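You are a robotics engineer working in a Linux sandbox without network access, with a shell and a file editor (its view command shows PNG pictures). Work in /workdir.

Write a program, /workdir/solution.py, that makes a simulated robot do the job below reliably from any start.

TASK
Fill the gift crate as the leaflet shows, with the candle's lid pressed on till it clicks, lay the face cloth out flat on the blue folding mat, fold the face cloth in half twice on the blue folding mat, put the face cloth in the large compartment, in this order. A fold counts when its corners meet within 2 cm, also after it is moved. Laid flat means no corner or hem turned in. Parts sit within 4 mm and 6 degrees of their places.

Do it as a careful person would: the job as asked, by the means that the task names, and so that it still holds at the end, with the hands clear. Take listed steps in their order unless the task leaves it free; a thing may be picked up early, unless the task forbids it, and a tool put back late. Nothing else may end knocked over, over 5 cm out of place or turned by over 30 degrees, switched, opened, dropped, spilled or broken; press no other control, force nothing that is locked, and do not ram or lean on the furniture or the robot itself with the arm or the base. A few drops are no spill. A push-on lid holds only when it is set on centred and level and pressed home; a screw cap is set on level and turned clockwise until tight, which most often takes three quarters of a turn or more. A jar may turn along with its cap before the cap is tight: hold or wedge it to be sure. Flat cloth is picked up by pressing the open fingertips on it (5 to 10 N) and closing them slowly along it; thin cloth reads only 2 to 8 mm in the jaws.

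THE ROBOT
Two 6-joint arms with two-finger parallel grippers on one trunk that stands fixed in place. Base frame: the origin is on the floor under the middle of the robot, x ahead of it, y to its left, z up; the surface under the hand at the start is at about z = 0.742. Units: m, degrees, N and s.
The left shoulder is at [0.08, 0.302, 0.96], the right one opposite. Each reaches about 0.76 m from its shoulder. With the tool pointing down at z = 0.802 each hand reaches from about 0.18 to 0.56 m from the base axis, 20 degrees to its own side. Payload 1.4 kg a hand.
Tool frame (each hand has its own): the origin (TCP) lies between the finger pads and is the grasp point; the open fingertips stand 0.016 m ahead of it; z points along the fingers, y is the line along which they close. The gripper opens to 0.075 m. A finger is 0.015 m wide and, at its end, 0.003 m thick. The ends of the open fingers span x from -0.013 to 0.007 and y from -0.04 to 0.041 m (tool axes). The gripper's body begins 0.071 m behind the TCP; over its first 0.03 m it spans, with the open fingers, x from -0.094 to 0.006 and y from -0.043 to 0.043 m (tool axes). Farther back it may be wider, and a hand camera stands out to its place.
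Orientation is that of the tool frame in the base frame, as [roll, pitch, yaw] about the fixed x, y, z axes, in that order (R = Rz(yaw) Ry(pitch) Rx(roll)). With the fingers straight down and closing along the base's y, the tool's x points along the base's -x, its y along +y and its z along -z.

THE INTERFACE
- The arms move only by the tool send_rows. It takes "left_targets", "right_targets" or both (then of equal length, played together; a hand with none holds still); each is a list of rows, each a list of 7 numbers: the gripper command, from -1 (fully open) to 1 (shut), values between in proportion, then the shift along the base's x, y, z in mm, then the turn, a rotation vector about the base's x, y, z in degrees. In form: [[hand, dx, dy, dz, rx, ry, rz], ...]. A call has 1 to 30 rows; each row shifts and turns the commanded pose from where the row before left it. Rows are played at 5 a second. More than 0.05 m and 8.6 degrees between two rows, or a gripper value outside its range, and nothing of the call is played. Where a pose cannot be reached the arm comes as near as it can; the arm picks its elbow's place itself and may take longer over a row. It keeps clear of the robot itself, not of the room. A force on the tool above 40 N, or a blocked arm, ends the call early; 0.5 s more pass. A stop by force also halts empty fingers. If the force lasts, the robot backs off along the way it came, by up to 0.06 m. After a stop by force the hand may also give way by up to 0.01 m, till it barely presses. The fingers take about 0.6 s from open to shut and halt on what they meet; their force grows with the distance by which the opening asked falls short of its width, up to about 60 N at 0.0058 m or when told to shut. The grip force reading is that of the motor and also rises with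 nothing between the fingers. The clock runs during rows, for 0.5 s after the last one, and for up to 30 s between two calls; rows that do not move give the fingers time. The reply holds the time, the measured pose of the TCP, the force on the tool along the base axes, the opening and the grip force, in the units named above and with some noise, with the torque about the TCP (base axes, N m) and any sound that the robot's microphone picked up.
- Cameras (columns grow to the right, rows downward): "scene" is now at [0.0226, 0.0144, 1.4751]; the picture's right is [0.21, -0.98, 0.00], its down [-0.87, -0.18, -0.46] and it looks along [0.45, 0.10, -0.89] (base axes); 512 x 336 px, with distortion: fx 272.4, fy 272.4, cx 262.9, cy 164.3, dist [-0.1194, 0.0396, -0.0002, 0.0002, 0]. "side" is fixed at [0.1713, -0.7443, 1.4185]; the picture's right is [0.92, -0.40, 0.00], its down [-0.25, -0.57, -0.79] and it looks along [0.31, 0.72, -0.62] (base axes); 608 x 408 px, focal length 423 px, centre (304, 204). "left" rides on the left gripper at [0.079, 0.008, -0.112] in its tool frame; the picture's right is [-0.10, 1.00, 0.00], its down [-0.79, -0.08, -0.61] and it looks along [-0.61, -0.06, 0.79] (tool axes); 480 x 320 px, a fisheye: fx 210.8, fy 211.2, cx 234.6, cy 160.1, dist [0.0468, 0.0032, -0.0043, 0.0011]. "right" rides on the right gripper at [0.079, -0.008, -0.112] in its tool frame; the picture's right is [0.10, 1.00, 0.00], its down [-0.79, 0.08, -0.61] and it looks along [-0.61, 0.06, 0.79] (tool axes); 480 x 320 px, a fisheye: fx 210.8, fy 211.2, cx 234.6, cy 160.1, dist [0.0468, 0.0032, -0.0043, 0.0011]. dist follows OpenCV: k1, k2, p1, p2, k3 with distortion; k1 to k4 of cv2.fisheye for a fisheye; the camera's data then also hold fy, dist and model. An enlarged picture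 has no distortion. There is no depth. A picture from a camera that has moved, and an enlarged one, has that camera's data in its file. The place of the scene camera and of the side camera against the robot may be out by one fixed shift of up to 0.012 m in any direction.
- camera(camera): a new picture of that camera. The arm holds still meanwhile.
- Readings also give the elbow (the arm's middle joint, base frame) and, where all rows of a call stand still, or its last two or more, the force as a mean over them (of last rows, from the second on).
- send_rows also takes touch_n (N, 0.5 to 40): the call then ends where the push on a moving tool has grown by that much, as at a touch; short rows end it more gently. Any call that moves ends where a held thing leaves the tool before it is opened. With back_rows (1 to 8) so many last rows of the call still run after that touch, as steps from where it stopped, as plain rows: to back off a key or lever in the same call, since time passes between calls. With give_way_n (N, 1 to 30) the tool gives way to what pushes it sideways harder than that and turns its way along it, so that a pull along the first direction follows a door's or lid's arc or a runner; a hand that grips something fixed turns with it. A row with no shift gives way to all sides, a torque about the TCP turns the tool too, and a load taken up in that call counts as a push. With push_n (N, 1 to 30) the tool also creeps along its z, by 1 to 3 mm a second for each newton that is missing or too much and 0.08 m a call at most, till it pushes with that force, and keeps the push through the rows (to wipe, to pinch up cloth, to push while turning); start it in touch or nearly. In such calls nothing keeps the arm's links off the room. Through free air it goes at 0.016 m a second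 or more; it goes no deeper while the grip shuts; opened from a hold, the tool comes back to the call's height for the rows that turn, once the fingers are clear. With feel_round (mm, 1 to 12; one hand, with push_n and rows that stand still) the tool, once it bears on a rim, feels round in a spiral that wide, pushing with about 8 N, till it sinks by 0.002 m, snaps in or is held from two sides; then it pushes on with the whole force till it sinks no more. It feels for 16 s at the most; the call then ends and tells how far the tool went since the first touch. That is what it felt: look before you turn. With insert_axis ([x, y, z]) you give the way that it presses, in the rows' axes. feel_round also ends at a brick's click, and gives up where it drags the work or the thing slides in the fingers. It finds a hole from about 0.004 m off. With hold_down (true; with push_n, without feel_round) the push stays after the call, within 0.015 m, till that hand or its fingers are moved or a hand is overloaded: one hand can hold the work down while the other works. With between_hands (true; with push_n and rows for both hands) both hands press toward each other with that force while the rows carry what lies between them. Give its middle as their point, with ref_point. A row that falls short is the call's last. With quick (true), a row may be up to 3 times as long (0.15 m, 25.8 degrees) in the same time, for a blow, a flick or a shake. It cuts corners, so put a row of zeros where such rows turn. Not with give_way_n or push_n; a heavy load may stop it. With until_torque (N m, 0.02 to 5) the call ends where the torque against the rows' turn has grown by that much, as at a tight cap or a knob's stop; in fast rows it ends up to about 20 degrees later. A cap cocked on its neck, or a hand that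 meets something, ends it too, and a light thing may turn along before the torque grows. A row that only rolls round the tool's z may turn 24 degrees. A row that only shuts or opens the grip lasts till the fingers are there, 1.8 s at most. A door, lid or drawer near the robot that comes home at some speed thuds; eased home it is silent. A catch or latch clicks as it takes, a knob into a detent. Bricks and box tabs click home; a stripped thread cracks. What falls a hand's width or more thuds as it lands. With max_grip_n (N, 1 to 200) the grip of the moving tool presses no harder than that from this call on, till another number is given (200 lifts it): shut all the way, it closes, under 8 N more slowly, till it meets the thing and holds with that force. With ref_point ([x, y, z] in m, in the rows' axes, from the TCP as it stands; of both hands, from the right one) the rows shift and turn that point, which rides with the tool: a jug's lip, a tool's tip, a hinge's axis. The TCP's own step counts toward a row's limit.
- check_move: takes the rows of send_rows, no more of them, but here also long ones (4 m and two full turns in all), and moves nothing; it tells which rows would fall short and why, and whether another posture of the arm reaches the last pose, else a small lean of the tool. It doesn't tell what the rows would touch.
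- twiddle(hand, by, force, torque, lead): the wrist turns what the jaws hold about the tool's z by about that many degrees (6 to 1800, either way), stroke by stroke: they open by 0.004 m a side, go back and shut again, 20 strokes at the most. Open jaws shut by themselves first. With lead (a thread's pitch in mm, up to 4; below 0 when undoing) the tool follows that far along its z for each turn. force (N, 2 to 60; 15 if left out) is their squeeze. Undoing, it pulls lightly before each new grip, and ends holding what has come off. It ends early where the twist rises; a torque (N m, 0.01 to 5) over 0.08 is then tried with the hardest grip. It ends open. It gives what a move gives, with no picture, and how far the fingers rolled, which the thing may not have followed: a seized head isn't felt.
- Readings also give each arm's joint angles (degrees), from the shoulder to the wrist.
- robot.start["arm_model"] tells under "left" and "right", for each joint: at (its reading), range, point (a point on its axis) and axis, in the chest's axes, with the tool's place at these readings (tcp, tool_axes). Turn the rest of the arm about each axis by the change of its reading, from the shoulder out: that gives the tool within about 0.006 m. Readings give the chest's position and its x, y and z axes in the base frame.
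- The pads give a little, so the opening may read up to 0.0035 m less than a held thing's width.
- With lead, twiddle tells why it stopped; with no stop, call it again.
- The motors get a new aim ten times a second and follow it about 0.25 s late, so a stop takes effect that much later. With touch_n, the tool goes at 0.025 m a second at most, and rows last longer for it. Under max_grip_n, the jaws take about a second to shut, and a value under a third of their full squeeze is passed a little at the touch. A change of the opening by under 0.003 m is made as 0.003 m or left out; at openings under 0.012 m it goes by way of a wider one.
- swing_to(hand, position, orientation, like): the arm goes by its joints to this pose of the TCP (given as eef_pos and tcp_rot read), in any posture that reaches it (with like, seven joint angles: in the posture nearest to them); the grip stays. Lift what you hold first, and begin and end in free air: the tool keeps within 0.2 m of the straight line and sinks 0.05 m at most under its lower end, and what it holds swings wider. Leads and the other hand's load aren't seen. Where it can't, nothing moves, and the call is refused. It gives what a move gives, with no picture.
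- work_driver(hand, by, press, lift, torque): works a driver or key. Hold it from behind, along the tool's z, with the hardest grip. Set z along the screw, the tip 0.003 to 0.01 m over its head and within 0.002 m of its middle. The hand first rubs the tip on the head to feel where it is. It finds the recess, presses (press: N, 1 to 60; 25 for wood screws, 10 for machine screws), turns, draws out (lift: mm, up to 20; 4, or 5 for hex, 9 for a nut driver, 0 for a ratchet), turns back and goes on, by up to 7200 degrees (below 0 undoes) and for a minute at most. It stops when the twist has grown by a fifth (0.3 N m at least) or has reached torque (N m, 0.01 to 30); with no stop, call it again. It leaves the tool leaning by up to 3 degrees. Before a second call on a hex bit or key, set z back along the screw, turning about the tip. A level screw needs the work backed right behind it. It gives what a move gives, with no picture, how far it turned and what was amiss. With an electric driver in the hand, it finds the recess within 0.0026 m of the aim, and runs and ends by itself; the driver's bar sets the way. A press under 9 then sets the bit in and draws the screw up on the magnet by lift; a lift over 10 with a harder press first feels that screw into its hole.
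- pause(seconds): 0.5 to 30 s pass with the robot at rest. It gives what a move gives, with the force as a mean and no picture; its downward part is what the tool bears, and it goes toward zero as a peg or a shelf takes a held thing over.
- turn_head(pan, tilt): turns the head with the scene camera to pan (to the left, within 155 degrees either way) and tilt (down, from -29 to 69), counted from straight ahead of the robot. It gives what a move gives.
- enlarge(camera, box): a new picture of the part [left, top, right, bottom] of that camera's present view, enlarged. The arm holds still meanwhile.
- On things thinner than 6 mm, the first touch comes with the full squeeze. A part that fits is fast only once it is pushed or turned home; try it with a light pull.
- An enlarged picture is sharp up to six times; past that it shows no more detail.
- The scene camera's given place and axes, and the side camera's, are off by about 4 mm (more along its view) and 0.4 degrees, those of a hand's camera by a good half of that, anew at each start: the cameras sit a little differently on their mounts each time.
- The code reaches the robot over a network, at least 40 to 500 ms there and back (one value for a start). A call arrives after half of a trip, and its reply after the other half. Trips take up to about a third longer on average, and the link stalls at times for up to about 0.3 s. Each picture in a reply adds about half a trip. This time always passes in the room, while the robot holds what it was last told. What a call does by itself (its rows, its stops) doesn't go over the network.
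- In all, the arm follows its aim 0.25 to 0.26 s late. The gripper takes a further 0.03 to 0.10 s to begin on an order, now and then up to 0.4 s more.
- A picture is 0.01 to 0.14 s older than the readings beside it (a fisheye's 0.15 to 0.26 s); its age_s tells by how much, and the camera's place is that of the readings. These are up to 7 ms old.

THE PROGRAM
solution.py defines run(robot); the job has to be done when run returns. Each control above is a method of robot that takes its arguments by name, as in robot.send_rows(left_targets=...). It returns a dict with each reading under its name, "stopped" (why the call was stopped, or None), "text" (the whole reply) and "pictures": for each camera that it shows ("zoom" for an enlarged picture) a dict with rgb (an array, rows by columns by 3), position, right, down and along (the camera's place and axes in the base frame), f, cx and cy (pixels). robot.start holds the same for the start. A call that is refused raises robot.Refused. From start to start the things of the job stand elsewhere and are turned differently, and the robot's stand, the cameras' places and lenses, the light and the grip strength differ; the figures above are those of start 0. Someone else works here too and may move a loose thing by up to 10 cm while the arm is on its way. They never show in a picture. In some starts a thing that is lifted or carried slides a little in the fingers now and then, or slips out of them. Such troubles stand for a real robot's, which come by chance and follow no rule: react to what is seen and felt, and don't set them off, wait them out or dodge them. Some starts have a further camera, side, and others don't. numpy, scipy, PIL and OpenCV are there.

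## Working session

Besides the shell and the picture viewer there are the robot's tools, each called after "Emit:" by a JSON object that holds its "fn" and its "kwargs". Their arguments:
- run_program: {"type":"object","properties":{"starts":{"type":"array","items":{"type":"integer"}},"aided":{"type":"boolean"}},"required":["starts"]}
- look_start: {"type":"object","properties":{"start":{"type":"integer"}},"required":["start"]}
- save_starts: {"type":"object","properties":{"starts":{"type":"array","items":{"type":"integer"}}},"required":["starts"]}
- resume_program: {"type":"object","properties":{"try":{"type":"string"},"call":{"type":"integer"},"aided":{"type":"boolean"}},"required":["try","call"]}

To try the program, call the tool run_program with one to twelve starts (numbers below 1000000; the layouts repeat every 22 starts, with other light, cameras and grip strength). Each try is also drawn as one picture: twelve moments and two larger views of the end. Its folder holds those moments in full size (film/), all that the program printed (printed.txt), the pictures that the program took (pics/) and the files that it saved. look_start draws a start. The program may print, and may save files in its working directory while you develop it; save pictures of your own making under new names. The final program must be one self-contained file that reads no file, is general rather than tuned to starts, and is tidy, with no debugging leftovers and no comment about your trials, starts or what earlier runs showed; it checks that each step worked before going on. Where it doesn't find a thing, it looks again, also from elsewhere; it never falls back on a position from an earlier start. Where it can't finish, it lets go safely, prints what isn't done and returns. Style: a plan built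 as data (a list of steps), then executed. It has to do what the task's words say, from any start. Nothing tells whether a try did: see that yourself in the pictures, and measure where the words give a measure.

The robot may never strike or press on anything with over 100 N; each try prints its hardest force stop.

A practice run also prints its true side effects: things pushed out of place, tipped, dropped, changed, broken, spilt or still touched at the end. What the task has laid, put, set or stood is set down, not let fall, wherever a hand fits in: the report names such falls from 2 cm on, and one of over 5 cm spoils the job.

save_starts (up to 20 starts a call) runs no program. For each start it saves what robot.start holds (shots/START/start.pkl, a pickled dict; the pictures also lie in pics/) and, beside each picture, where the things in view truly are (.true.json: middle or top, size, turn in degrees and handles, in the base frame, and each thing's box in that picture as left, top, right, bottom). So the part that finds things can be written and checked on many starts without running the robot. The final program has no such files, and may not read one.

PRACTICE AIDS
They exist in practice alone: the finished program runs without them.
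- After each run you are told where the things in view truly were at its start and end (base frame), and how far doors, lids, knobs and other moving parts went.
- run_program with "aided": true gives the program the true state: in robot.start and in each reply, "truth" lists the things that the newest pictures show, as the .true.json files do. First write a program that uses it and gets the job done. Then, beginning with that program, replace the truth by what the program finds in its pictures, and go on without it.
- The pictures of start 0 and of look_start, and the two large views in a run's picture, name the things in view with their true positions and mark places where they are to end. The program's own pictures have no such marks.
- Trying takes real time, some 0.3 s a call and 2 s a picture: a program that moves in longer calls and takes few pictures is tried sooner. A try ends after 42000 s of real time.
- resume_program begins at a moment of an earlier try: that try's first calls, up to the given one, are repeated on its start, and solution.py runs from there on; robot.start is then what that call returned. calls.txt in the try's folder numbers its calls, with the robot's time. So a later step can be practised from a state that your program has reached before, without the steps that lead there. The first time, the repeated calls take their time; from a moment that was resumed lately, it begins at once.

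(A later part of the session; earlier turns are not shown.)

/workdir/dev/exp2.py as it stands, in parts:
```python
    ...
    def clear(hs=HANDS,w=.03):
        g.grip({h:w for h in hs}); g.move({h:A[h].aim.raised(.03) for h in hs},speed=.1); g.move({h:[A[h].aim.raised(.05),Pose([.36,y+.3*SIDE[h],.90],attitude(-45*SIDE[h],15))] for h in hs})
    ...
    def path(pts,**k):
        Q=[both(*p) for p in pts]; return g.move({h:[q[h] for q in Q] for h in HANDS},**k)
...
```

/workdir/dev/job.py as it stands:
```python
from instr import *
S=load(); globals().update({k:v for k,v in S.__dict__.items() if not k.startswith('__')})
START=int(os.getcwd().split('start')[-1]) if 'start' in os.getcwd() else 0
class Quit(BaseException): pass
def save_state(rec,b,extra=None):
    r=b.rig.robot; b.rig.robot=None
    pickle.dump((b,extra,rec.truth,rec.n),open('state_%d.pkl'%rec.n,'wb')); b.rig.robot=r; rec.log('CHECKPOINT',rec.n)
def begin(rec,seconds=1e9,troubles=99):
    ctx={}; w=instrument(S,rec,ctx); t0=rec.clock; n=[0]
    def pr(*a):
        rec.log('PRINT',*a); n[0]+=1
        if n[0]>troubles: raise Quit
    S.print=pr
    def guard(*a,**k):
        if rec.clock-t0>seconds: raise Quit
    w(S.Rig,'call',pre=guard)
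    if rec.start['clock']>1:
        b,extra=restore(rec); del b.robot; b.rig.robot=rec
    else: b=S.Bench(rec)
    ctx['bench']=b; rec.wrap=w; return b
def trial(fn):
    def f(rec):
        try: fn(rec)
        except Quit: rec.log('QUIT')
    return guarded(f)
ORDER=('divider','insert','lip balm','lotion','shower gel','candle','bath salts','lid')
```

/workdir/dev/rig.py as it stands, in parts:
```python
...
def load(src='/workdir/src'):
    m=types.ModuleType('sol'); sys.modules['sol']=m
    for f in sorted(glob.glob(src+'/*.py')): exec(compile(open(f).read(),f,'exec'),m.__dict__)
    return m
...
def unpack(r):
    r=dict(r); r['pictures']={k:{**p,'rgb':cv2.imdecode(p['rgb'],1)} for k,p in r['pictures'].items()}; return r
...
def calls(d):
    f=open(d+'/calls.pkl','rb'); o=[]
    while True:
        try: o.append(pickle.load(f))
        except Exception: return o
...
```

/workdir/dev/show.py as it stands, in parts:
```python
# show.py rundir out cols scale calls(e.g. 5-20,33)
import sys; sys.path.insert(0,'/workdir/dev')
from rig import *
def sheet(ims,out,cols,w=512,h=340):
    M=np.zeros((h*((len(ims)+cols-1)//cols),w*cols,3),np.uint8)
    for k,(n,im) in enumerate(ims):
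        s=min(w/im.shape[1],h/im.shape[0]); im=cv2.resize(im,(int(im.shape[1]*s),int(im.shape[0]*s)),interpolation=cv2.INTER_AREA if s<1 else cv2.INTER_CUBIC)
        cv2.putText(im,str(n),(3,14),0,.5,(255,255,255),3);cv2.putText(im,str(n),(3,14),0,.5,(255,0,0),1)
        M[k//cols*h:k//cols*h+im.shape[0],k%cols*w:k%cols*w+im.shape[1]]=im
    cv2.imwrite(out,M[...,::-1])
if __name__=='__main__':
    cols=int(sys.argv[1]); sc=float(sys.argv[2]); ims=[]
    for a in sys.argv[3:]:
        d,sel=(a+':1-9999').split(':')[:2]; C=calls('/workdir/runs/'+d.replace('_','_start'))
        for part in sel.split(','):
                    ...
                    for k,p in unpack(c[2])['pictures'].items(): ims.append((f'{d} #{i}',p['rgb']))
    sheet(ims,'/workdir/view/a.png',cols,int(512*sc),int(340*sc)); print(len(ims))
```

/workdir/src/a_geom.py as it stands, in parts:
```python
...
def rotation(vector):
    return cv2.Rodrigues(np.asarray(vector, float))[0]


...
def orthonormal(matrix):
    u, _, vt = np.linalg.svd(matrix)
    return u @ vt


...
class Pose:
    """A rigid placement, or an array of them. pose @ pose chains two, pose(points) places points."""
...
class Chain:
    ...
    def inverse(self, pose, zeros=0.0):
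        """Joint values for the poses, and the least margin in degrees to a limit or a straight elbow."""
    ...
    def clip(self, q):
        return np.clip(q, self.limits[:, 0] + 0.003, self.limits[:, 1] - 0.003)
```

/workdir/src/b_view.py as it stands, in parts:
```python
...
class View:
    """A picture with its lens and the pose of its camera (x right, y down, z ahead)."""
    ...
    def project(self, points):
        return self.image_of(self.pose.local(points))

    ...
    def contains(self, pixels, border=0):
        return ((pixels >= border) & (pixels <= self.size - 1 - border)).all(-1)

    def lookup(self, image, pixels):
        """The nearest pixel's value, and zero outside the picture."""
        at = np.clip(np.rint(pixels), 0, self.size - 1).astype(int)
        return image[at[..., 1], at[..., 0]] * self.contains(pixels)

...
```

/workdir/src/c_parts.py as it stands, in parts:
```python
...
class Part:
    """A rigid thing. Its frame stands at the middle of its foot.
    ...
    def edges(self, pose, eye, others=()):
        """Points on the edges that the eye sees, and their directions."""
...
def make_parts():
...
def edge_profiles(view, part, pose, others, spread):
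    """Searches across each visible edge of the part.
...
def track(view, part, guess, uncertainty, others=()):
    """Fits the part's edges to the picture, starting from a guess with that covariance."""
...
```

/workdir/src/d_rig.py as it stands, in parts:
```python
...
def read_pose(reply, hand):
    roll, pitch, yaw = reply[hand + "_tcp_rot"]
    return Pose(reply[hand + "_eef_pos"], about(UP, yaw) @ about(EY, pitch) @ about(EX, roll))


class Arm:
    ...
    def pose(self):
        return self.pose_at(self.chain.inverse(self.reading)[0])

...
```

```bash
cd /workdir; grep -v -E '^(left|right|chest|head|clock)|spot' runs/012_start23/log.txt | sed -n 1,95p | cut -c1-175
```

```text
[20 18s]   ! check_move None ['every row is in reach']
[20 18s] every row is in reach [ 0.4093 -0.2351  0.8617]
[24 22s] PACK divider
[24 22s] PRINT divider: there is no way to take the divider as it lies
[24 22s]  FREE_HANDS
[24 22s]  FIND crate
[25 22s]    track crate q 0.91 moved [ 0.3 -0.2 -0.4] 0.0° err [ 0.7 -0.2 -1.1] yaw 0.0 lean 0.0/0
[25 22s]  FIND divider
[26 22s]    track divider q 0.37 moved [-6.5  1.9 -0.2] 1.1° err [307.3 665.1  -0.2] yaw 25.1 lean 0.0/0
[30 22s]    track divider q 0.40 moved [0.2 2.4 0. ] 0.8° err [314.  665.9   0.1] yaw 25.1 lean 0.0/0
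[31 22s]    track divider q 0.78 moved [ 0.3 -0.5 -0.6] 0.0° err [ 1.  -0.3 -0.9] yaw -0.5 lean 0.0/0
[31 22s]  PICK divider right hd -19 tilt 20 -> hd -90 tilt 20 tip [-0.2  0.  36. ] w 0.006 final True
[32 29s]    travel r [ 0.516 -0.565  0.83 ] m 18.3 lag [-0.01  0.46 -0.67 -0.28  0.42  0.71] o 0.0283
[33 29s]    track divider q 0.87 moved [ 1.8 -0.5  1.5] 0.5° err [ 2.8 -0.7  0.6] yaw -0.7 lean 0.5/0
[34 30s]    steer r z 0.8162 off [-1.   0.2  0.2] [0.2 0.1 0.2] F [-4.  2.  0.] o 0.0283
[35 31s]    steer r z 0.7962 off [ 1.8 -0.4  1.5] [-0.2 -0.  -0.3] F [-1. -0.  1.] o 0.0283
[36 34s]    grip {'right': (0.0, 0.0053, 33.5)}
[37 34s]    steer r z 0.8130 off [ 1.7 -0.8 -0.2] [-0.2 -0.2 -0. ] F [-0. -1. -2.] o 0.0053
[37 34s]  SEAT
[38 38s]    travel r [ 0.546 -0.385  0.851] m 16.0 lag [-0.01 -0.07  0.28 -0.7   0.68  0.57] o 0.0053
[39 38s]    track divider q 0.70 moved [ 0.2 -0.4 -1.1] 1.6° err [ 3.  -1.1 -1.3] yaw -0.4 lean 1.1/1
[39 38s]    track crate q 0.73 moved [ 2.1 -0.7  1. ] 0.4° err [ 2.8 -0.9 -0.1] yaw -0.1 lean 0.4/0
[40 40s]    steer r z 0.8474 off [-0.2  0.4 -1. ] [ 0.1  0.1 -0. ] F [-4.  1.  0.] o 0.0053
[41 40s]    track divider q 0.67 moved [-0.  -0.2  0.1] 0.3° err [ 2.7 -2.7 -1.5] yaw -0.2 lean 0.6/2
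[41 40s]    track crate q 0.75 moved [-0.1  0.4 -0.3] 0.1° err [ 2.7 -0.6 -0.4] yaw -0.2 lean 0.4/0
[42 41s]    steer r z 0.8419 off [ 1.5  0.5 -1.4] [ 0.1 -0.3 -0.2] F [ 3.  1. -0.] o 0.0053
[42 41s]  SLANT_IN
[43 42s]    steer r z 0.8439 off [ 2.1 -0.   1.4] [-0.3 -0.4 -0. ] F [-3.  0.  0.] o 0.0053
[44 43s]    steer r z 0.8377 off [-0.1 -0.2  0.7] [ 0.2  0.2 -0. ] F [-1.  0.  1.] o 0.0053
[45 43s]    steer r z 0.8378 off [ 0.2 -0.5 -0.7] [-0.   0.1  0. ] F [-3.  0. -0.] o 0.0053
[46 44s]    steer r z 0.8338 off [ 0.1  2.2 -2.9] [ 0.5 -0.1  0.2] F [ 6. -1. -1.] o 0.0053
[47 45s]    steer r z 0.8289 off [-0.3  0.5 -1.5] [-0.  0.  0.] F [ 1. -0.  1.] o 0.0053
[48 47s]    steer r z 0.7954 off [-0.5 -0.2  2.9] [ 0.1  0.1 -0. ] F [0. 0. 4.] o 0.0053
[48 47s]  LET_GO
[49 49s]    grip {'right': (0.0213, 0.0211, 0.0)}
[50 50s]    steer r z 0.8332 off [-0.6  0.5 -1. ] [ 0.1  0.1 -0. ] F [ 0.  1. -1.] o 0.0211
[51 50s]    track crate q 0.77 moved [-2.9  0.6  1.9] 0.5° err [-0.1  0.   1.5] yaw -0.0 lean 0.6/0
[51 50s]    track divider q 0.93 moved [-0.2  0.1  2.1] 1.5° err [0.7 1.2 2.1] yaw -0.1 lean 1.1/0
[51 50s] HOME divider [ 0.2 -0.5  2.1] {'centre': [0.545, -0.381, 0.772], 'yaw': -90.0, 'tilt': 0, 'foot_top_z': [0.746, 0.798]}
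[51 50s] CHECKPOINT 51
[51 50s] PACK insert
[51 50s]  PICK insert right hd -21 tilt 45 -> hd 0 tilt 45 tip [-20.4   0.   12. ] w 0.052 final False
[52 54s]    travel r [ 0.707 -0.467  0.799] m 4.7 lag [-0.16  0.44 -0.22 -0.78 -0.53 -0.63] o 0.0702
[53 54s]    track insert q 0.95 moved [ 1.9 -1.4 -0.9] 0.5° err [ 1.5 -1.5 -1.1] yaw 0.1 lean 0.5/0
[54 55s]    steer r z 0.7830 off [-2.3  0.2 -3.7] [ 0.3  0.8 -0. ] F [-3.  0.  0.] o 0.0702
[55 56s]    steer r z 0.7630 off [-3.6  1.3 -5.8] [0.1 1.  0.2] F [-9.  1.  7.] o 0.0702
[56 58s]    grip {'right': (0.0, 0.0517, 25.7)}
[57 59s]    steer r z 0.7739 off [-0.6  0.2 -1.2] [-0.   0.2 -0.1] F [ 3. -1. -3.] o 0.0517
[57 59s]  SET_DOWN
[58 65s]    travel r [ 0.34  -0.008  0.786] m 50.4 lag [-0.    0.57 -0.01 -1.49  0.52  0.31] o 0.0517
[59 65s]    track insert q 0.47 moved [0.7 0.1 1.7] 0.4° err [-0.9  2.4  2.3] yaw -0.9 lean 1.2/2
[59 65s]    track insert q 0.71 moved [-0.7  0.1 -9.6] 7.8° err [-2.3  2.3 -9. ] yaw -0.9 lean 8.7/2
[60 66s]    steer r z 0.7729 off [-3.5 -3.7 -5.3] [-0.9  1.7 -0. ] F [ 0. -0.  0.] o 0.0517
[61 67s]    steer r z 0.7659 off [-0.3 -2.6 -0.7] [-0.6 -0.   0.3] F [-0. -0.  2.] o 0.0517
[61 67s]  LET_GO
[62 68s]    grip {'right': (0.0677, 0.0678, 0.1)}
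[63 69s]    steer r z 0.7977 off [2.8 2.3 2. ] [ 0.4 -0.4 -0. ] F [ 1.  1. -2.] o 0.0678
[63 69s]  PICK insert right hd 90 tilt 14 -> hd 0 tilt 15 tip [-8.  -1.1 16. ] w 0.037 final True
[64 74s]    travel r [ 0.36  -0.012  0.806] m 35.7 lag [-0.01  0.35  0.01 -0.58 -0.38 -0.62] o 0.0468
[65 74s]    track insert q 0.93 moved [ 4.6 -0.6  3.8] 1.1° err [-0.6  2.9  2.1] yaw -0.2 lean 0.3/0
[66 74s]    steer r z 0.7948 off [-1.2 -1.9 -0.9] [-0.5  0.3 -0.2] F [-1.  0.  1.] o 0.0468
[67 75s]    steer r z 0.7748 off [-0.1  0.4  0. ] [0.  0.  0.4] F [ 1. -0.  1.] o 0.0468
[68 77s]    grip {'right': (0.0, 0.0307, 26.5)}
[69 78s]    steer r z 0.7896 off [ 0.9  2.6 -1.3] [ 0.2 -0.4  0.2] F [ 1. -0. -3.] o 0.0307
[69 78s]  SEAT
[70 82s]    travel r [ 0.581 -0.374  0.845] m 9.8 lag [-0.02 -0.08  0.61 -0.78  0.26  0.4 ] o 0.0307
[71 82s]    track insert q 0.93 moved [-2.   0.3 -0.1] 1.4° err [ 1.2  2.2 -0. ] yaw -0.2 lean 0.6/1
[71 82s]    track crate q 0.80 moved [-0.   1.4 -1.7] 0.2° err [-0.2  1.4 -0.2] yaw 0.2 lean 0.6/0
[72 83s]    steer r z 0.8238 off [-2.4  0.1 -4.7] [ 0.   0.6 -0.3] F [-5.  1. -1.] o 0.0307
[73 83s]    track insert q 0.90 moved [ 0.1  0.1 -0.1] 0.1° err [ 1.2  1.7 -0.8] yaw -0.0 lean 0.9/1
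[73 83s]    track crate q 0.76 moved [-0.  -1.1 -0.7] 0.1° err [-0.2  0.3 -0.9] yaw 0.3 lean 0.6/0
[74 85s]    steer r z 0.8182 off [-2.1  0.  -2.4] [ 0.1  0.4 -0. ] F [ 4. -1.  0.] o 0.0307
[74 85s]  SLANT_IN
[75 85s]    steer r z 0.8206 off [ 1.4 -1.3 -0.1] [-0.4 -0.2 -0.2] F [-6. -0. -0.] o 0.0307
[76 86s]    steer r z 0.8145 off [0.3 0.9 3.4] [0.3 0.1 0.4] F [-6.  1. -1.] o 0.0307
[77 87s]    steer r z 0.8145 off [-1.7  0.6 -1.6] [ 0.   0.3 -0. ] F [ 3. -1. -1.] o 0.0307
[78 88s]    steer r z 0.8101 off [-0.5  1.5  3.3] [ 1.  -0.2  0.2] F [ 5. -2.  4.] o 0.0307
[79 89s]    steer r z 0.8052 off [0.2 0.9 4. ] [ 0.3 -0.2  0.2] F [ 0. -3.  8.] o 0.0309
[80 90s]    steer r z 0.7717 off [ 0.7 -0.4 10.3] [-0.7 -0.4 -0.6] F [-3.  2. 24.] o 0.0307
[80 90s]  LET_GO
[81 93s]    grip {'right': (0.0467, 0.0466, 0.0)}
[82 94s]    steer r z 0.8153 off [-2.5  0.8 -4.5] [ 0.2  0.8 -0.1] F [ 2. -0. -1.] o 0.0466
[83 94s]    track crate q 0.74 moved [-1.5  0.7  2.7] 0.4° err [-1.7  1.   1.8] yaw -0.0 lean 0.5/0
[83 94s]    track insert q 0.91 moved [-0.2 -0.8  0.8] 0.4° err [-1.9  1.1  1.4] yaw -0.4 lean 0.6/0
[83 94s] HOME insert [ 0.8 -0.2  0.8] {'centre': [0.582, -0.381, 0.759], 'yaw': -90.0, 'tilt': 0, 'foot_top_z': [0.746, 0.772]}
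[83 94s] CHECKPOINT 83
[87 97s] PACK lip balm
[87 97s]  PICK lip balm left hd 0 tilt 20 -> hd -40 tilt 20 tip [-0.2  0.  50. ] w 0.018 final False
[88 102s]    travel l [0.586 0.276 0.839] m 15.2 lag [ 0.02  0.2   0.24 -0.66  0.51  0.47] o 0.034
[89 102s]    track lip balm q 0.88 moved [ 1.1  1.2 -0.2] 0.4° err [ 1.1  1.8 -0.5] lean 0.4/0
[90 103s]    steer l z 0.8242 off [-2.5 -0.4 -1.1] [-0.   0.7 -0.2] F [ 0. -0.  1.] o 0.034
[91 104s]    steer l z 0.8042 off [-2.   0.5 -1.3] [0.2 0.5 0. ] F [-1.  0.  2.] o 0.034
[92 106s]    grip {'left': (0.0, 0.0171, 26.2)}
[93 107s]    steer l z 0.8153 off [3.  0.3 0.8] [-0.1 -0.7 -0. ] F [-0. -0. -2.] o 0.0171
[93 107s]  SET_DOWN
```

```bash
cd /workdir; cat > dev/tr.py <<'E'
"""tr.py cols scale 012_23:calls ... : overlays of the logged fits (RE=1: refit with current code)"""
import sys; sys.path.insert(0,'/workdir/dev')
from job import *
from show import sheet
_C={}
def run_calls(d):
    if d not in _C: _C.clear(); _C[d]={c[2]['n']:c for c in calls('/workdir/runs/'+d.replace('_','_start'))}
    return _C[d]
def fits(d):
    f=open('/workdir/runs/'+d.replace('_','_start')+'/tracks.pkl','rb'); o=[]
    while True:
        try: o.append({**pickle.load(f),'d':d})
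        except Exception: return o
def view_of(t):
    r=unpack(run_calls(t['d'])[t['n']][2]); v=View(list(r['pictures'].values())[0],t['gains']); v.pose=Pose(*t['view']); v.truth={x['name']:x for x in r.get('truth',[])}; return v
def world_of(t):
    P=make_parts(); P['holder']=Part("holder","",[box(45,25,(0,17))])
    for n,p in t['others'].items():
        if n in P: P[n].pose=Pose(*p)
    return P
def overlay(v,part,pose,others=(),im=None):
    if im is None: im=(np.clip(v.rgb,0,1)*255).astype(np.uint8).copy()
    others=[o for o in others if o is not part and o.pose is not None]
    p,_=part.edges(pose,v.pose.p,others); u=v.project(p); u=u[v.contains(u,4)&~v.lookup(v.fingers,u)]
    sl,gaps=edge_profiles(v,part,pose,others,np.zeros((6,6)))[:2]
    if sl is None: return im
    for (x,y),g in zip(u,gaps[:,gaps.shape[1]//2]): cv2.circle(im,(int(x*8+.5),int(y*8+.5)),7,(0,255,255) if abs(g)<1.3 else (255,0,0),-1,cv2.LINE_AA,3)
    return im
if __name__=='__main__':
    cols=int(sys.argv[1]); sc=float(sys.argv[2]); ims={}
    for a in sys.argv[3:]:
        d,sel=(a+':1-9999').split(':')[:2]
        for t in fits(d):
            if any(int(p.split('-')[0])<=t['n']<=int(p.split('-')[-1]) for p in sel.split(',')):
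                v=view_of(t); P=world_of(t); k=f"{d} #{t['n']}"; pose=Pose(*t['pose'])
                if os.environ.get('RE'): pose=track(v,P[t['part']],Pose(*t['guess']),t['unc'],P.values()).pose
                ims[k]=overlay(v,P[t['part']],pose,P.values(),ims.get(k))
    sheet(list(ims.items()),'/workdir/view/a.png',cols,int(480*sc),int(320*sc)); print(len(ims))
E
python3 dev/tr.py 4 1 012_23:19-83
```

```text
14
```

View /workdir/view/a.png

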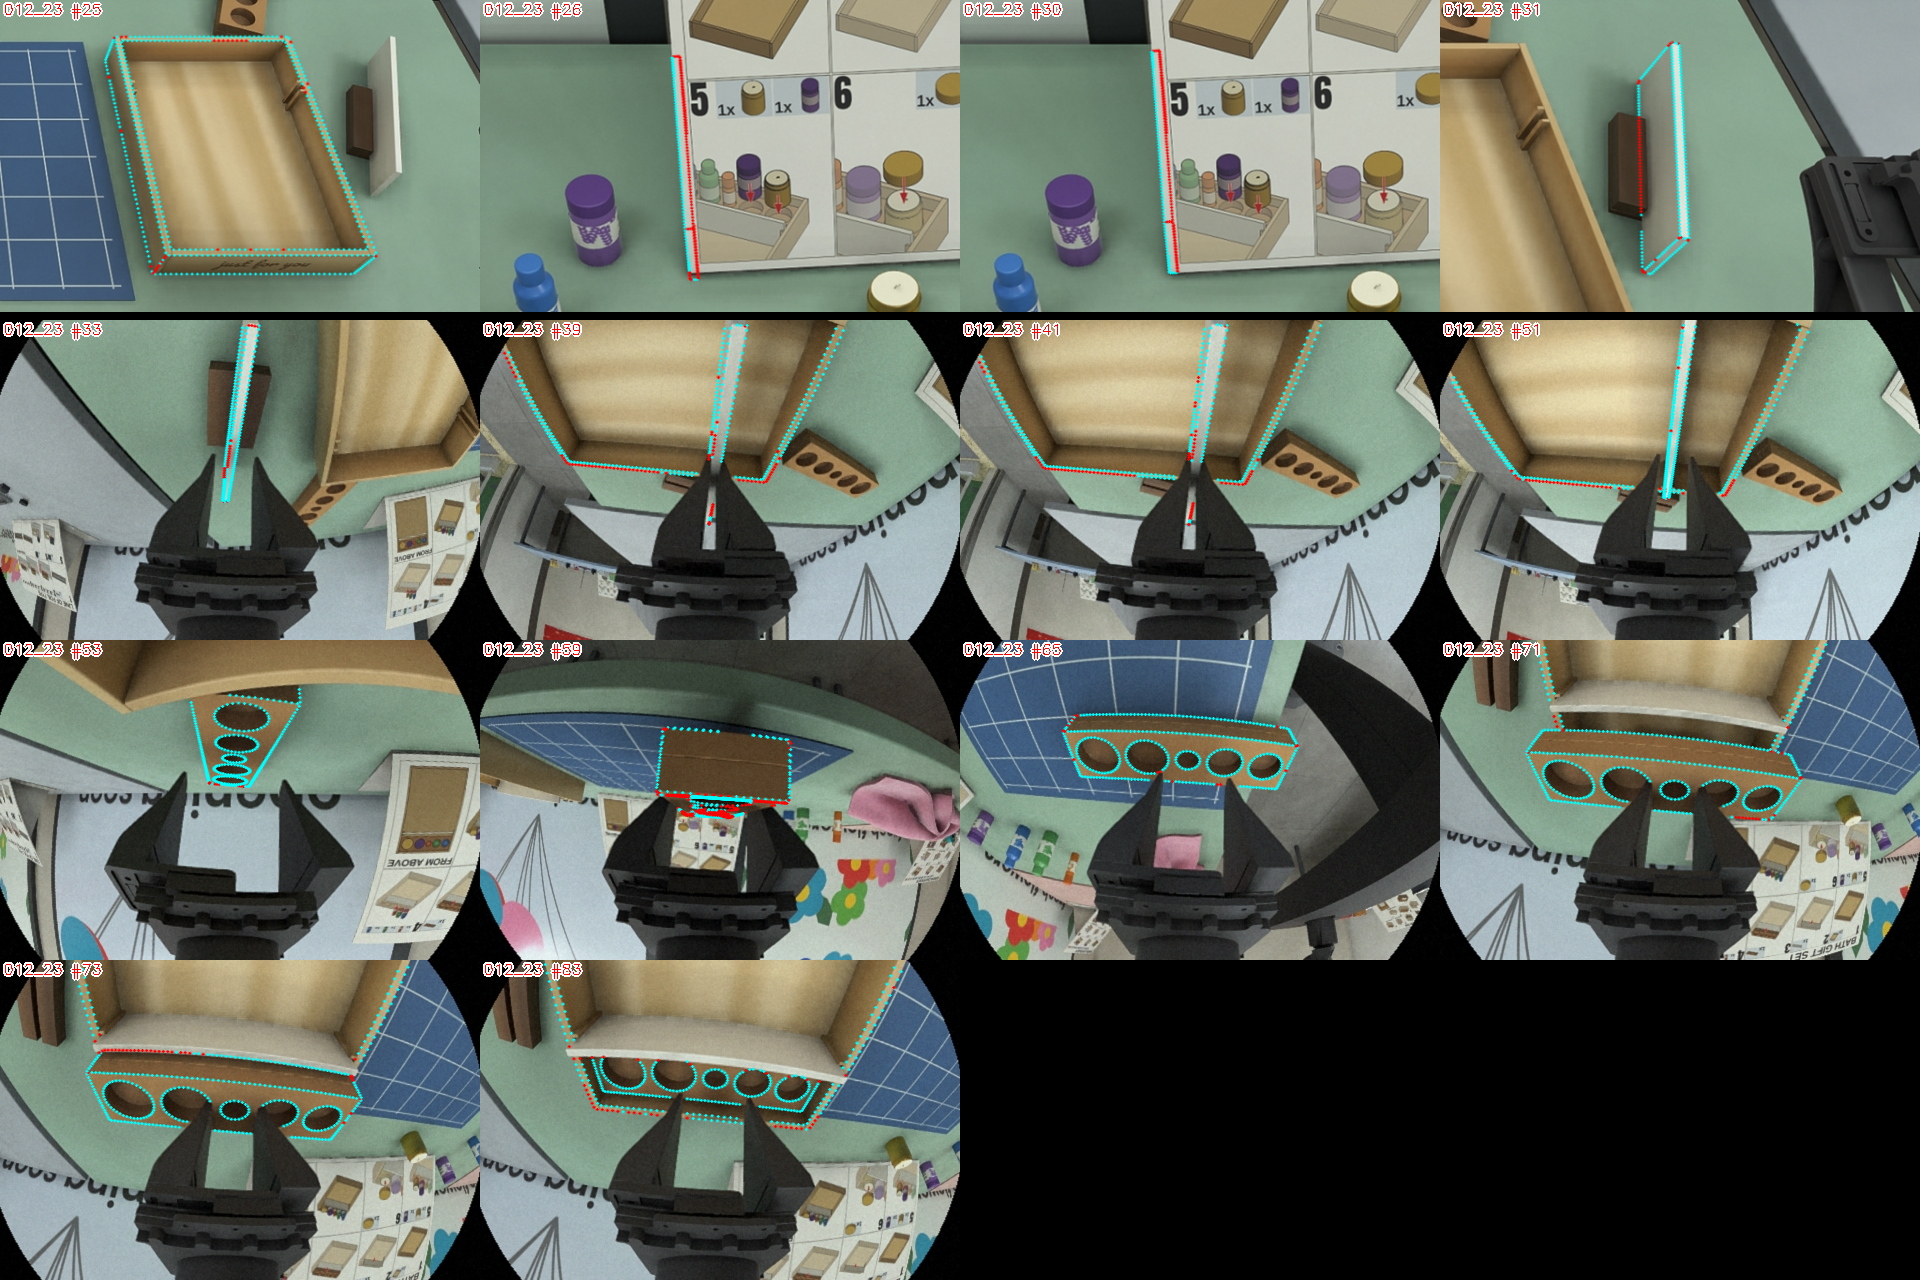

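```bash
cd /workdir; grep -v -E '^(left|right|chest|head|clock)|spot' runs/012_start23/log.txt | awk '/^\[10[6-9] |^\[11[0-5] |^\[13[4-9] |^\[14[0-6] /' | cut -c1-260; cat > dev/lag2.py <<'E'
import sys; sys.path.insert(0,'/workdir/dev')
from job import *
def moves(d,h='right'):
    C=calls(d); a=Arm(h,unpack(C[0][2])); cmd=a.reading; o=[]; q=a.chain.inverse(a.reading)[0]; t=0
    for name,k,r in C[1:]:
        if name=='swing_to' and k['hand']==h:
            cmd=read_pose({h+'_eef_pos':k['position'],h+'_tcp_rot':k['orientation']},h)
        if name in('camera','enlarge') and k['camera']==h and o:
            p=list(r['pictures'].values())[0]; P=Pose(p['position'],orthonormal(np.c_[p['right'],p['down'],p['along']]))
            q=a.chain.inverse(P@a.nominal_mount.inv())[0]; o[-1]['qp']=np.degrees(q)
        if h+'_eef_pos' not in r: continue
        q1=a.chain.inverse(read_pose(r,h))[0]
        if h+'_targets' in k and (r['stopped'] or 'push_n' in k or 'out of reach' in r['text']): cmd=None
        if cmd is not None:
            path=[a.chain.inverse(cmd)[0]]
            for x in k.get(h+'_targets',[]):
                cmd=Pose(cmd.p+np.array(x[1:4])/1000,rotation(np.radians(x[4:]))@cmd.R); path.append(a.chain.inverse(cmd)[0])
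            o.append(dict(n=r['n'],name=name,path=np.degrees(path),q0=np.degrees(q),q1=np.degrees(q1),F=r[h+'_wrist_force'],dt=r['clock']-t,p=cmd.p))
        q=q1; t=r['clock']
    return o
if __name__=='__main__':
    for m in moves('/workdir/runs/012_start23'):
        if 31<m['n']<80: print(m['n'],len(m['path'])-1,'%.1f'%m['dt'],' | '.join('%6.2f %6.2f %5.2f'%(m['path'][-1,j]-m['path'][0,j],m['q1'][j]-m['q0'][j],m['path'][-1,j]-m['q1'][j]) for j in(1,2,3,4)),(m['qp']-m['q1'])[1:5].round(2) if 'qp' in m else '')
E
python3 dev/lag2.py
```

```text
[106 128s]    travel r [ 0.582 -0.375  0.877] m 14.4 lag [-0.02  0.27 -0.35  0.93 -0.4  -0.33] o 0.0169
[107 128s]    track lip balm q 0.80 moved [-0.5  0.6  0.4] 0.7° err [ 0.8  1.3 -0.2] lean 1.3/1
[107 128s]    track insert q 0.95 moved [-0.1  1.2  0.4] 0.3° err [-0.3  1.5  0. ] yaw -0.2 lean 0.3/0
[108 129s]    steer r z 0.8437 off [-0.5  1.1 -1.4] [ 0.1  0.5 -0.2] F [0. 1. 1.] o 0.0169
[109 129s]    track lip balm q 0.75 moved [-0.4  0.   0.3] 0.3° err [0.3 2.8 0.1] lean 0.3/1
[109 129s]    track insert q 0.88 moved [2.7 0.3 0. ] 0.4° err [2.4 1.8 0. ] yaw -0.2 lean 0.6/0
[110 130s]    steer r z 0.8384 off [-2.  -0.1 -5.4] [-0.1  0.6  0.3] F [-1. -0.  1.] o 0.0169
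[111 132s]    steer r z 0.8254 off [-1.2  0.9 -2.5] [0.1 0.4 0.1] F [-1.  0.  1.] o 0.0169
[112 133s]    steer r z 0.8129 off [-2.  -0.8  5.4] [-0.   0.3 -0.2] F [-1. -0. 16.] o 0.0169
[112 133s]  LET_GO
[113 135s]    grip {'right': (0.0329, 0.033, 0.0)}
[114 136s]    steer r z 0.8586 off [-1.7  0.8 -3.3] [ 0.   0.3 -0. ] F [-0. -0. -1.] o 0.033
[115 136s]    track insert q 0.92 moved [-3.3 -0.2  1.6] 0.6° err [-0.9  1.6  1.6] yaw 0.2 lean 0.6/0
[115 136s]    track lip balm q 0.73 moved [-0.8 -0.2  1.9] 0.9° err [-2.6  1.7 -2.5] lean 0.8/0
[115 136s] HOME lip balm [ 0.  -1.2  1.9] {'centre': [0.583, -0.373, 0.792], 'yaw': 6.0, 'tilt': 0, 'foot_top_z': [0.758, 0.826]}
[115 136s] CHECKPOINT 115
[115 136s] PACK lotion
[115 136s]  PICK lotion left hd -10 tilt 25 -> hd -40 tilt 25 tip [ 0.8  0.  46. ] w 0.028 final False
[134 165s]    travel r [ 0.579 -0.342  0.922] m 9.8 lag [-0.02 -1.08  2.39 -2.22 -0.4  -0.49] o 0.018
[135 165s]    track lotion q 0.77 moved [-0.9  0.7 -0.7] 0.8° err [ 1.4  3.  -0.2] lean 0.7/1
[135 165s]    track insert q 0.93 moved [ 1.8  1.  -4.5] 0.2° err [ 0.9  2.6 -2.9] yaw 0.4 lean 0.8/0
[136 167s]    steer r z 0.8618 off [-2.7  0.3  2.1] [ 0.2 -0.  -0. ] F [ 4. -1.  0.] o 0.018
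[137 167s]    track lotion q 0.77 moved [-0.3 -0.1  0.2] 0.2° err [1.1 2.  0.8] lean 0.7/0
[137 167s]    track insert q 0.83 moved [ 3.3 -0.5  1.3] 0.4° err [ 4.2  2.1 -1.6] yaw 0.5 lean 0.9/0
[138 168s]    steer r z 0.8578 off [ 1.5 -0.4 -1.5] [-0.4 -0.3 -0.1] F [-1. -0.  0.] o 0.018
[139 169s]    steer r z 0.8448 off [ 1.2 -0.5  8.6] [-0.2 -0.5  0.2] F [-4.  0. 13.] o 0.018
[140 170s]    steer r z 0.8548 off [ 1.  -0.7 -1.1] [-0.2 -0.5 -0. ] F [-4. -0. 10.] o 0.018
[140 170s]  FEEL [ 0.5857 -0.3424  0.8537]
[141 187s]   ! send_rows None ['the right tool went since the first touch: [0.0002, 0.0, 0.0]']
[142 188s]    felt [ 0.5866 -0.3407  0.8547] [-4.1 -0.8  2.8]
[142 188s] PRINT lotion: the lotion did not go in
[142 188s]  FREE_HANDS
[144 190s]  SET_DOWN
[145 194s]    travel r [ 0.368 -0.008  0.851] m 36.7 lag [ 0.14  0.24  0.14 -0.96  0.35  0.51] o 0.018
[146 194s]    track lotion q 0.77 moved [-0.2 -0.3  0.5] 0.9° err [-1.8  0.8  2.5] lean 0.5/1
32 9 7.2  52.80  52.43  0.46 | -49.92 -49.80 -0.67 | -15.18 -14.16 -0.28 |   3.10   2.70  0.42 [ 0.05 -0.   -0.14  0.1 ]
34 1 1.1   1.55   1.41  0.56 |   0.34   0.52 -0.86 |  -2.66  -2.29 -0.50 |   0.93   0.68  0.57 
35 2 1.0   1.51   1.75  0.31 |   1.88   1.08 -0.06 |  -3.54  -3.12 -0.92 |   0.22   0.46  0.33 
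36 1 2.4   0.00   0.03  0.29 |   0.00   0.24 -0.30 |   0.00  -1.01  0.09 |   0.00   0.15  0.19 
37 2 1.0  -1.69  -0.80 -0.61 |  -1.63  -2.13  0.21 |   3.05   2.71  0.42 |   0.00   0.08  0.11 
38 15 3.7  -2.08  -2.63 -0.07 |  -5.14  -5.21  0.28 |  25.35  26.47 -0.70 |  23.09  22.52  0.68 [-0.23  0.34 -0.19  0.07]
40 2 1.3   1.27   1.31  0.13 |  -1.05  -1.14  0.03 |  -0.47  -0.37 -0.61 |  -1.57  -0.73 -0.24 [-0.39  0.62 -0.36  0.05]
42 2 1.2   0.29   0.50  0.31 |   0.57   0.51 -0.52 |  -1.10  -1.27 -0.08 |  -0.29  -0.31 -0.27 
43 1 1.1   0.13   0.14  0.30 |  -1.12  -1.44 -0.20 |   1.77   1.17  0.52 |  -2.51  -2.15 -0.63 
44 1 0.8   0.18   0.53 -0.06 |   1.38   0.54  0.64 |  -2.04  -0.38 -1.14 |  -0.28  -0.39 -0.51 
45 1 0.8  -0.45  -0.04 -0.46 |   0.56   0.41  0.79 |  -0.75  -0.74 -1.16 |   0.95   0.14  0.30 
46 1 0.8  -0.52  -0.51 -0.48 |   1.82   2.44  0.18 |  -1.36  -2.05 -0.47 |   2.53   2.01  0.82 
47 3 1.2   0.94   0.14  0.32 |   0.18   0.56 -0.21 |  -0.24  -0.58 -0.12 |   0.48   0.53  0.77 
48 4 1.4   1.98   1.77  0.53 |   3.65   3.38  0.06 |  -5.94  -5.07 -0.99 |  -1.17  -0.09 -0.31 
49 1 1.9   0.00  -0.04  0.57 |   0.00   0.10 -0.05 |   0.00  -0.13 -0.86 |   0.00  -0.01 -0.30 
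50 3 1.2  -2.77  -1.92 -0.28 |  -4.50  -4.25 -0.30 |   7.73   6.36  0.51 |   0.01  -0.07 -0.22 [-0.13  0.2  -0.07 -0.02]
52 16 4.2  21.83  21.24  0.44 | -24.17 -24.46 -0.22 | -39.94 -38.59 -0.78 | -13.54 -13.20 -0.53 [ 0.26 -0.55  0.38 -0.16]
54 1 1.0   1.87   2.39 -0.34 |   1.07   0.15  1.26 |  -3.89  -2.77 -2.28 |  -0.13  -0.21 -0.30 
55 2 1.0   1.89   1.37  0.19 |   1.53   2.23  0.56 |  -2.62  -3.49 -1.40 |   0.72   0.08  0.35 
56 1 1.6   0.00  -0.02  0.21 |   0.00   0.62 -0.05 |   0.00  -1.90  0.50 |   0.00   0.04  0.31 
57 2 1.0  -2.21  -1.56 -0.43 |  -0.21  -0.33  0.06 |   1.91   2.10  0.31 |   0.00   0.11  0.20 
58 27 6.2 -48.69 -49.70  0.57 |  89.07  89.14 -0.01 | -23.72 -21.92 -1.49 |  30.88  30.56  0.52 [-0.13 -0.01 -0.11 -0.07]
60 2 1.2   3.67   3.97  0.39 |   5.78   5.50  0.28 | -15.55 -13.82 -3.11 |   7.20   6.29  1.49 
61 1 0.8   1.12   1.08  0.42 |   0.31   0.72 -0.13 |  -1.46  -3.75 -0.82 |   0.56   0.97  1.08 
62 1 1.0   0.00  -0.02  0.44 |   0.00   0.25 -0.37 |   0.00  -1.10  0.28 |   0.00   0.21  0.87 
63 3 1.2  -7.16  -6.35 -0.36 |  -0.79  -1.19  0.02 |   8.20   7.69  0.79 |  -1.43  -0.18 -0.38 
64 18 4.4  10.62   9.91  0.35 | -34.69 -34.69  0.01 |  48.74  50.11 -0.57 | -53.23 -53.24 -0.38 [ 0.03 -0.16  0.11 -0.12]
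66 1 1.0   1.53   1.61  0.24 |   1.01   1.06  0.13 |  -3.19  -2.82 -1.05 |  -1.12  -0.83 -0.55 
67 1 0.8   2.26   2.23  0.27 |   1.17   1.11  0.19 |  -3.87  -3.79 -1.13 |  -0.20  -0.28 -0.47 
68 1 1.6   0.00   0.16  0.11 |   0.00   0.08  0.11 |   0.00  -0.76 -0.37 |   0.00  -0.22 -0.25 
69 1 0.8  -2.27  -1.58 -0.58 |  -0.93  -1.05  0.24 |   3.56   2.21  0.98 |  -0.00   0.11 -0.36 
70 18 4.3  22.02  21.52 -0.08 | -53.07 -53.43  0.60 |  26.78  28.54 -0.78 |  10.03   9.41  0.26 [ 0.11 -0.14  0.04 -0.11]
72 3 1.4   3.55   3.28  0.08 |  -0.77  -0.18  0.15 |  -1.41  -1.59 -0.64 |   0.64   0.75  0.26 [ 0.24 -0.42  0.09 -0.13]
74 2 1.2  -0.47  -0.44 -0.20 |   0.83   1.55 -0.15 |  -1.00  -1.20 -0.53 |  -0.82  -0.13 -0.30 
75 1 0.8   1.22   0.85  0.17 |  -2.49  -2.70  0.06 |   2.63   1.48  0.62 |  -2.57  -2.07 -0.80 
76 1 0.8  -0.51   0.27 -0.62 |   1.44   0.04  1.46 |  -2.11   0.14 -1.62 |  -0.45  -0.84 -0.40 
77 1 0.8  -0.01  -0.28 -0.34 |   0.47   1.68  0.25 |  -0.41  -1.24 -0.80 |   1.05   0.31  0.33 
78 1 0.8  -0.47  -0.93  0.13 |   1.58   1.74  0.09 |  -1.76  -1.47 -1.09 |   2.64   1.55  1.42 
79 3 1.2   0.73   0.18  0.67 |   0.78   0.61  0.26 |  -1.32  -0.91 -1.50 |   0.83   0.71  1.53 
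```

```bash
cd /workdir; grep -E 'arrive|pause|step' runs/005_start3/log.txt | sed 's/ q \[[^]]*\]//; s/ p \[.*//' | cut -c1-120; python3 - <<'E'
import sys; sys.path.insert(0,'/workdir/dev')
from lag2 import *
for d in (23,38):
  k=0
  for m in moves('/workdir/runs/012_start%d'%d,'left'):
    k=0 if len(m['path'])>1 else k+1
    if k<4 and m['n']<112: print(m['n'],len(m['path'])-1,'%.1f'%m['dt'],(m['path'][-1]-m['path'][max(-4,-len(m['path']))]).round(1),(m['path'][-1]-m['q1']).round(2),(m['path'][-1]-m['qp']).round(2) if 'qp' in m else '')
E
```

```text
[37 52s] arrive cmd-q [ 0.11  0.32  0.04 -1.19  0.55  0.48]
[39 53s] pause cmd-q [ 0.05  0.25 -0.21 -0.17  0.41  0.42]
[40 55s] pause cmd-q [ 0.05  0.26 -0.25 -0.14  0.42  0.43]
[41 56s] pause cmd-q [ 0.05  0.26 -0.25 -0.14  0.42  0.43]
[42 57s] step 0.5 cmd-q [0.04 0.19 0.21 0.28 0.53 0.52]
[43 58s] step 1.0 cmd-q [0.03 0.2  0.22 0.33 0.39 0.61]
[44 59s] step 1.3 cmd-q [ 0.15  0.41 -0.28  0.51  0.6   0.72]
[45 60s] step 1.5 cmd-q [0.2  0.28 0.03 0.43 0.57 0.67]
[46 61s] step 1.7 cmd-q [ 0.13  0.38 -0.21  0.56  0.63  0.5 ]
[47 62s] step 1.4 cmd-q [-0.01 -0.11  0.43 -0.21  0.    0.17]
[48 63s] step 1.1 cmd-q [-0.11 -0.28  0.23 -0.43 -0.22 -0.13]
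[49 64s] step 0.8 cmd-q [-0.11 -0.47  0.31 -0.61 -0.46 -0.42]
[50 65s] step 0.5 cmd-q [-0.03 -0.69  0.31 -0.78 -0.3  -0.34]
[51 66s] step 0.2 cmd-q [-0.08 -0.49  0.29 -0.65 -0.4  -0.39]
[52 67s] step -0.1 cmd-q [-0.09 -0.25 -0.23 -0.25 -0.48 -0.39]
[53 68s] step -0.4 cmd-q [-0.02 -0.51  0.22 -0.54 -0.31 -0.32]
[54 69s] step -0.6 cmd-q [ 0.04 -0.6   0.29 -0.5  -0.26 -0.27]
[55 70s] step 0.0 cmd-q [ 0.18  0.05 -0.33  0.26  0.26  0.26]
[56 71s] step 0.3 cmd-q [0.07 0.14 0.01 0.12 0.36 0.45]
[57 72s] step 0.6 cmd-q [0.03 0.13 0.3  0.04 0.5  0.42]
[58 73s] step 1.0 cmd-q [0.01 0.33 0.15 0.28 0.46 0.5 ]
1 8 2.3 [-5.2 -0.4  1.1 -3.2 -3.1 -5.2] [-0.17 -0.12  0.06 -0.58 -0.87 -1.06] 
2 0 1.2 [0. 0. 0. 0. 0. 0.] [ 0.09 -0.13  0.02 -0.43 -0.39 -0.52] 
5 13 3.7 [  3.3   9.1 -14.    4.9  -0.1  -0.3] [0.24 0.09 0.14 0.4  0.28 0.52] [0.29 0.11 0.07 0.48 0.34 0.51]
8 8 2.6 [-0.5  1.7 -1.9 -1.3  2.2  5.7] [ 0.06  0.38 -0.54 -0.22  0.63  0.57] [ 0.09  0.23 -0.3  -0.33  0.62  0.57]
11 7 2.3 [-1.2  1.  -1.2 -1.1 -4.4 -6.9] [-0.06  0.5  -0.67 -0.31 -0.71 -0.51] [-0.06  0.33 -0.42 -0.29 -0.69 -0.45]
14 10 3.0 [ 1.4 -0.1 -0.1  3.8  0.7 -6.4] [-0.06 -0.11 -0.3   0.62  0.26 -0.57] [-0.01 -0.36  0.22  0.41  0.31 -0.57]
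17 9 2.8 [ 1.  -2.9  4.7 -3.8  2.8  8.4] [ 0.   -0.34  0.15 -0.52  0.63  0.71] [ 0.06 -0.45  0.24 -0.42  0.61  0.72]
21 14 3.9 [-16.2  -4.5   0.8   7.5  -0.8  -7.7] [-0.16 -0.07 -0.16  1.17 -0.81 -1.07] 
32 0 7.2 [0. 0. 0. 0. 0. 0.] [-0.09  0.06 -0.31  0.76 -0.52 -0.56] 
34 0 1.1 [0. 0. 0. 0. 0. 0.] [-0.09  0.06 -0.31  0.76 -0.52 -0.56] 
35 0 1.0 [0. 0. 0. 0. 0. 0.] [-0.09  0.06 -0.31  0.76 -0.52 -0.56] 
88 13 5.1 [ 7.5  8.7 -8.8 -2.   1.3  7.4] [ 0.02  0.2   0.24 -0.66  0.51  0.47] [ 0.01  0.03  0.43 -0.66  0.41  0.37]
90 1 0.9 [ 0.   1.5  1.7 -3.   0.8  0.3] [-0.02  0.12  0.62 -1.37  0.52  0.5 ] 
91 2 1.0 [-0.1  1.1  2.8 -4.1  0.1  0.1] [-0.06  0.24  0.52 -1.48  0.4   0.54] 
92 1 1.6 [0. 0. 0. 0. 0. 0.] [-0.07  0.26 -0.4  -0.29  0.18  0.53] 
93 2 1.0 [-0.  -1.5 -1.9  3.5 -0.  -0. ] [ 0.   -0.29 -0.36  1.05  0.29  0.59] 
94 15 3.7 [ -0.    4.    6.4 -10.5  -0.   -0. ] [-0.16  0.11  0.48 -0.76  0.36  0.47] [-0.12  0.    0.56 -0.6   0.34  0.5 ]
96 2 1.2 [ 0.3  3.6 -0.  -2.   1.2  0.4] [-0.06  0.24  0.1  -0.78  0.48  0.43] 
97 2 1.0 [-0.1  0.7  0.1 -1.5  0.1 -0.9] [-0.05  0.42  0.41 -1.93  0.53 -0.43] 
98 1 1.6 [0. 0. 0. 0. 0. 0.] [-0.05  0.56  0.36 -1.91  0.65 -0.34] 
99 3 1.3 [-0.  -4.8 -4.3 10.7  0.1  0.8] [-0.22 -0.17 -0.02  0.53  0.26  0.42] 
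100 17 4.5 [-10.9  -3.7   1.8   3.1  -1.2  -5.8] [ 0.03 -0.18  0.31  0.03 -0.57 -0.5 ] 
102 0 1.0 [0. 0. 0. 0. 0. 0.] [ 0.03 -0.13  0.26  0.02 -0.42 -0.39] 
103 0 1.0 [0. 0. 0. 0. 0. 0.] [ 0.03 -0.13  0.26  0.02 -0.42 -0.39] 
104 0 1.6 [0. 0. 0. 0. 0. 0.] [ 0.03 -0.1   0.23  0.02 -0.42 -0.39] 
1 9 2.6 [-4.5 -0.3  1.  -2.9 -2.9 -4.5] [-0.2  -0.25  0.26 -0.76 -0.77 -0.79] 
2 0 1.6 [0. 0. 0. 0. 0. 0.] [-0.08 -0.21  0.22 -0.6  -0.48 -0.68] 
5 13 5.2 [  3.3   9.2 -14.3   5.1  -0.1  -0.3] [-0.33  0.26  0.04  0.3   0.39 -0.04] [-0.28  0.31 -0.13  0.42  0.36  0.01]
8 8 4.1 [-0.2  1.  -0.6 -1.9  2.5  6.2] [-0.19  0.06  0.57 -1.04  0.49  0.82] [-0.2  -0.05  0.63 -1.05  0.35  0.51]
11 7 3.9 [-1.1  1.2 -1.5 -1.  -4.3 -6.8] [ 0.01  0.36 -0.28 -0.36 -0.42 -0.57] [ 0.04  0.09  0.19 -0.56 -0.44 -0.54]
14 10 4.4 [ 1.4 -0.1 -0.   3.8  0.7 -6.4] [ 0.02 -0.83  1.49 -0.51  0.24 -0.64] [ 0.05 -0.89  1.65 -0.55  0.22 -0.62]
17 9 4.3 [ 1.  -2.8  4.6 -3.7  2.8  8.4] [ 0.07 -0.38  0.27 -0.68  0.59  0.6 ] [ 0.14 -0.45  0.37 -0.66  0.57  0.59]
21 14 5.8 [-16.4  -5.    1.2   7.6  -0.9  -7.9] [-0.22 -0.25  0.22  0.86 -0.77 -1.03] 
25 0 7.1 [0. 0. 0. 0. 0. 0.] [-0.14 -0.01  0.04  0.42 -0.62 -0.6 ] 
27 0 1.9 [0. 0. 0. 0. 0. 0.] [-0.15  0.    0.02  0.42 -0.62 -0.61] 
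28 0 1.4 [0. 0. 0. 0. 0. 0.] [-0.15  0.03 -0.01  0.42 -0.62 -0.62] 
```

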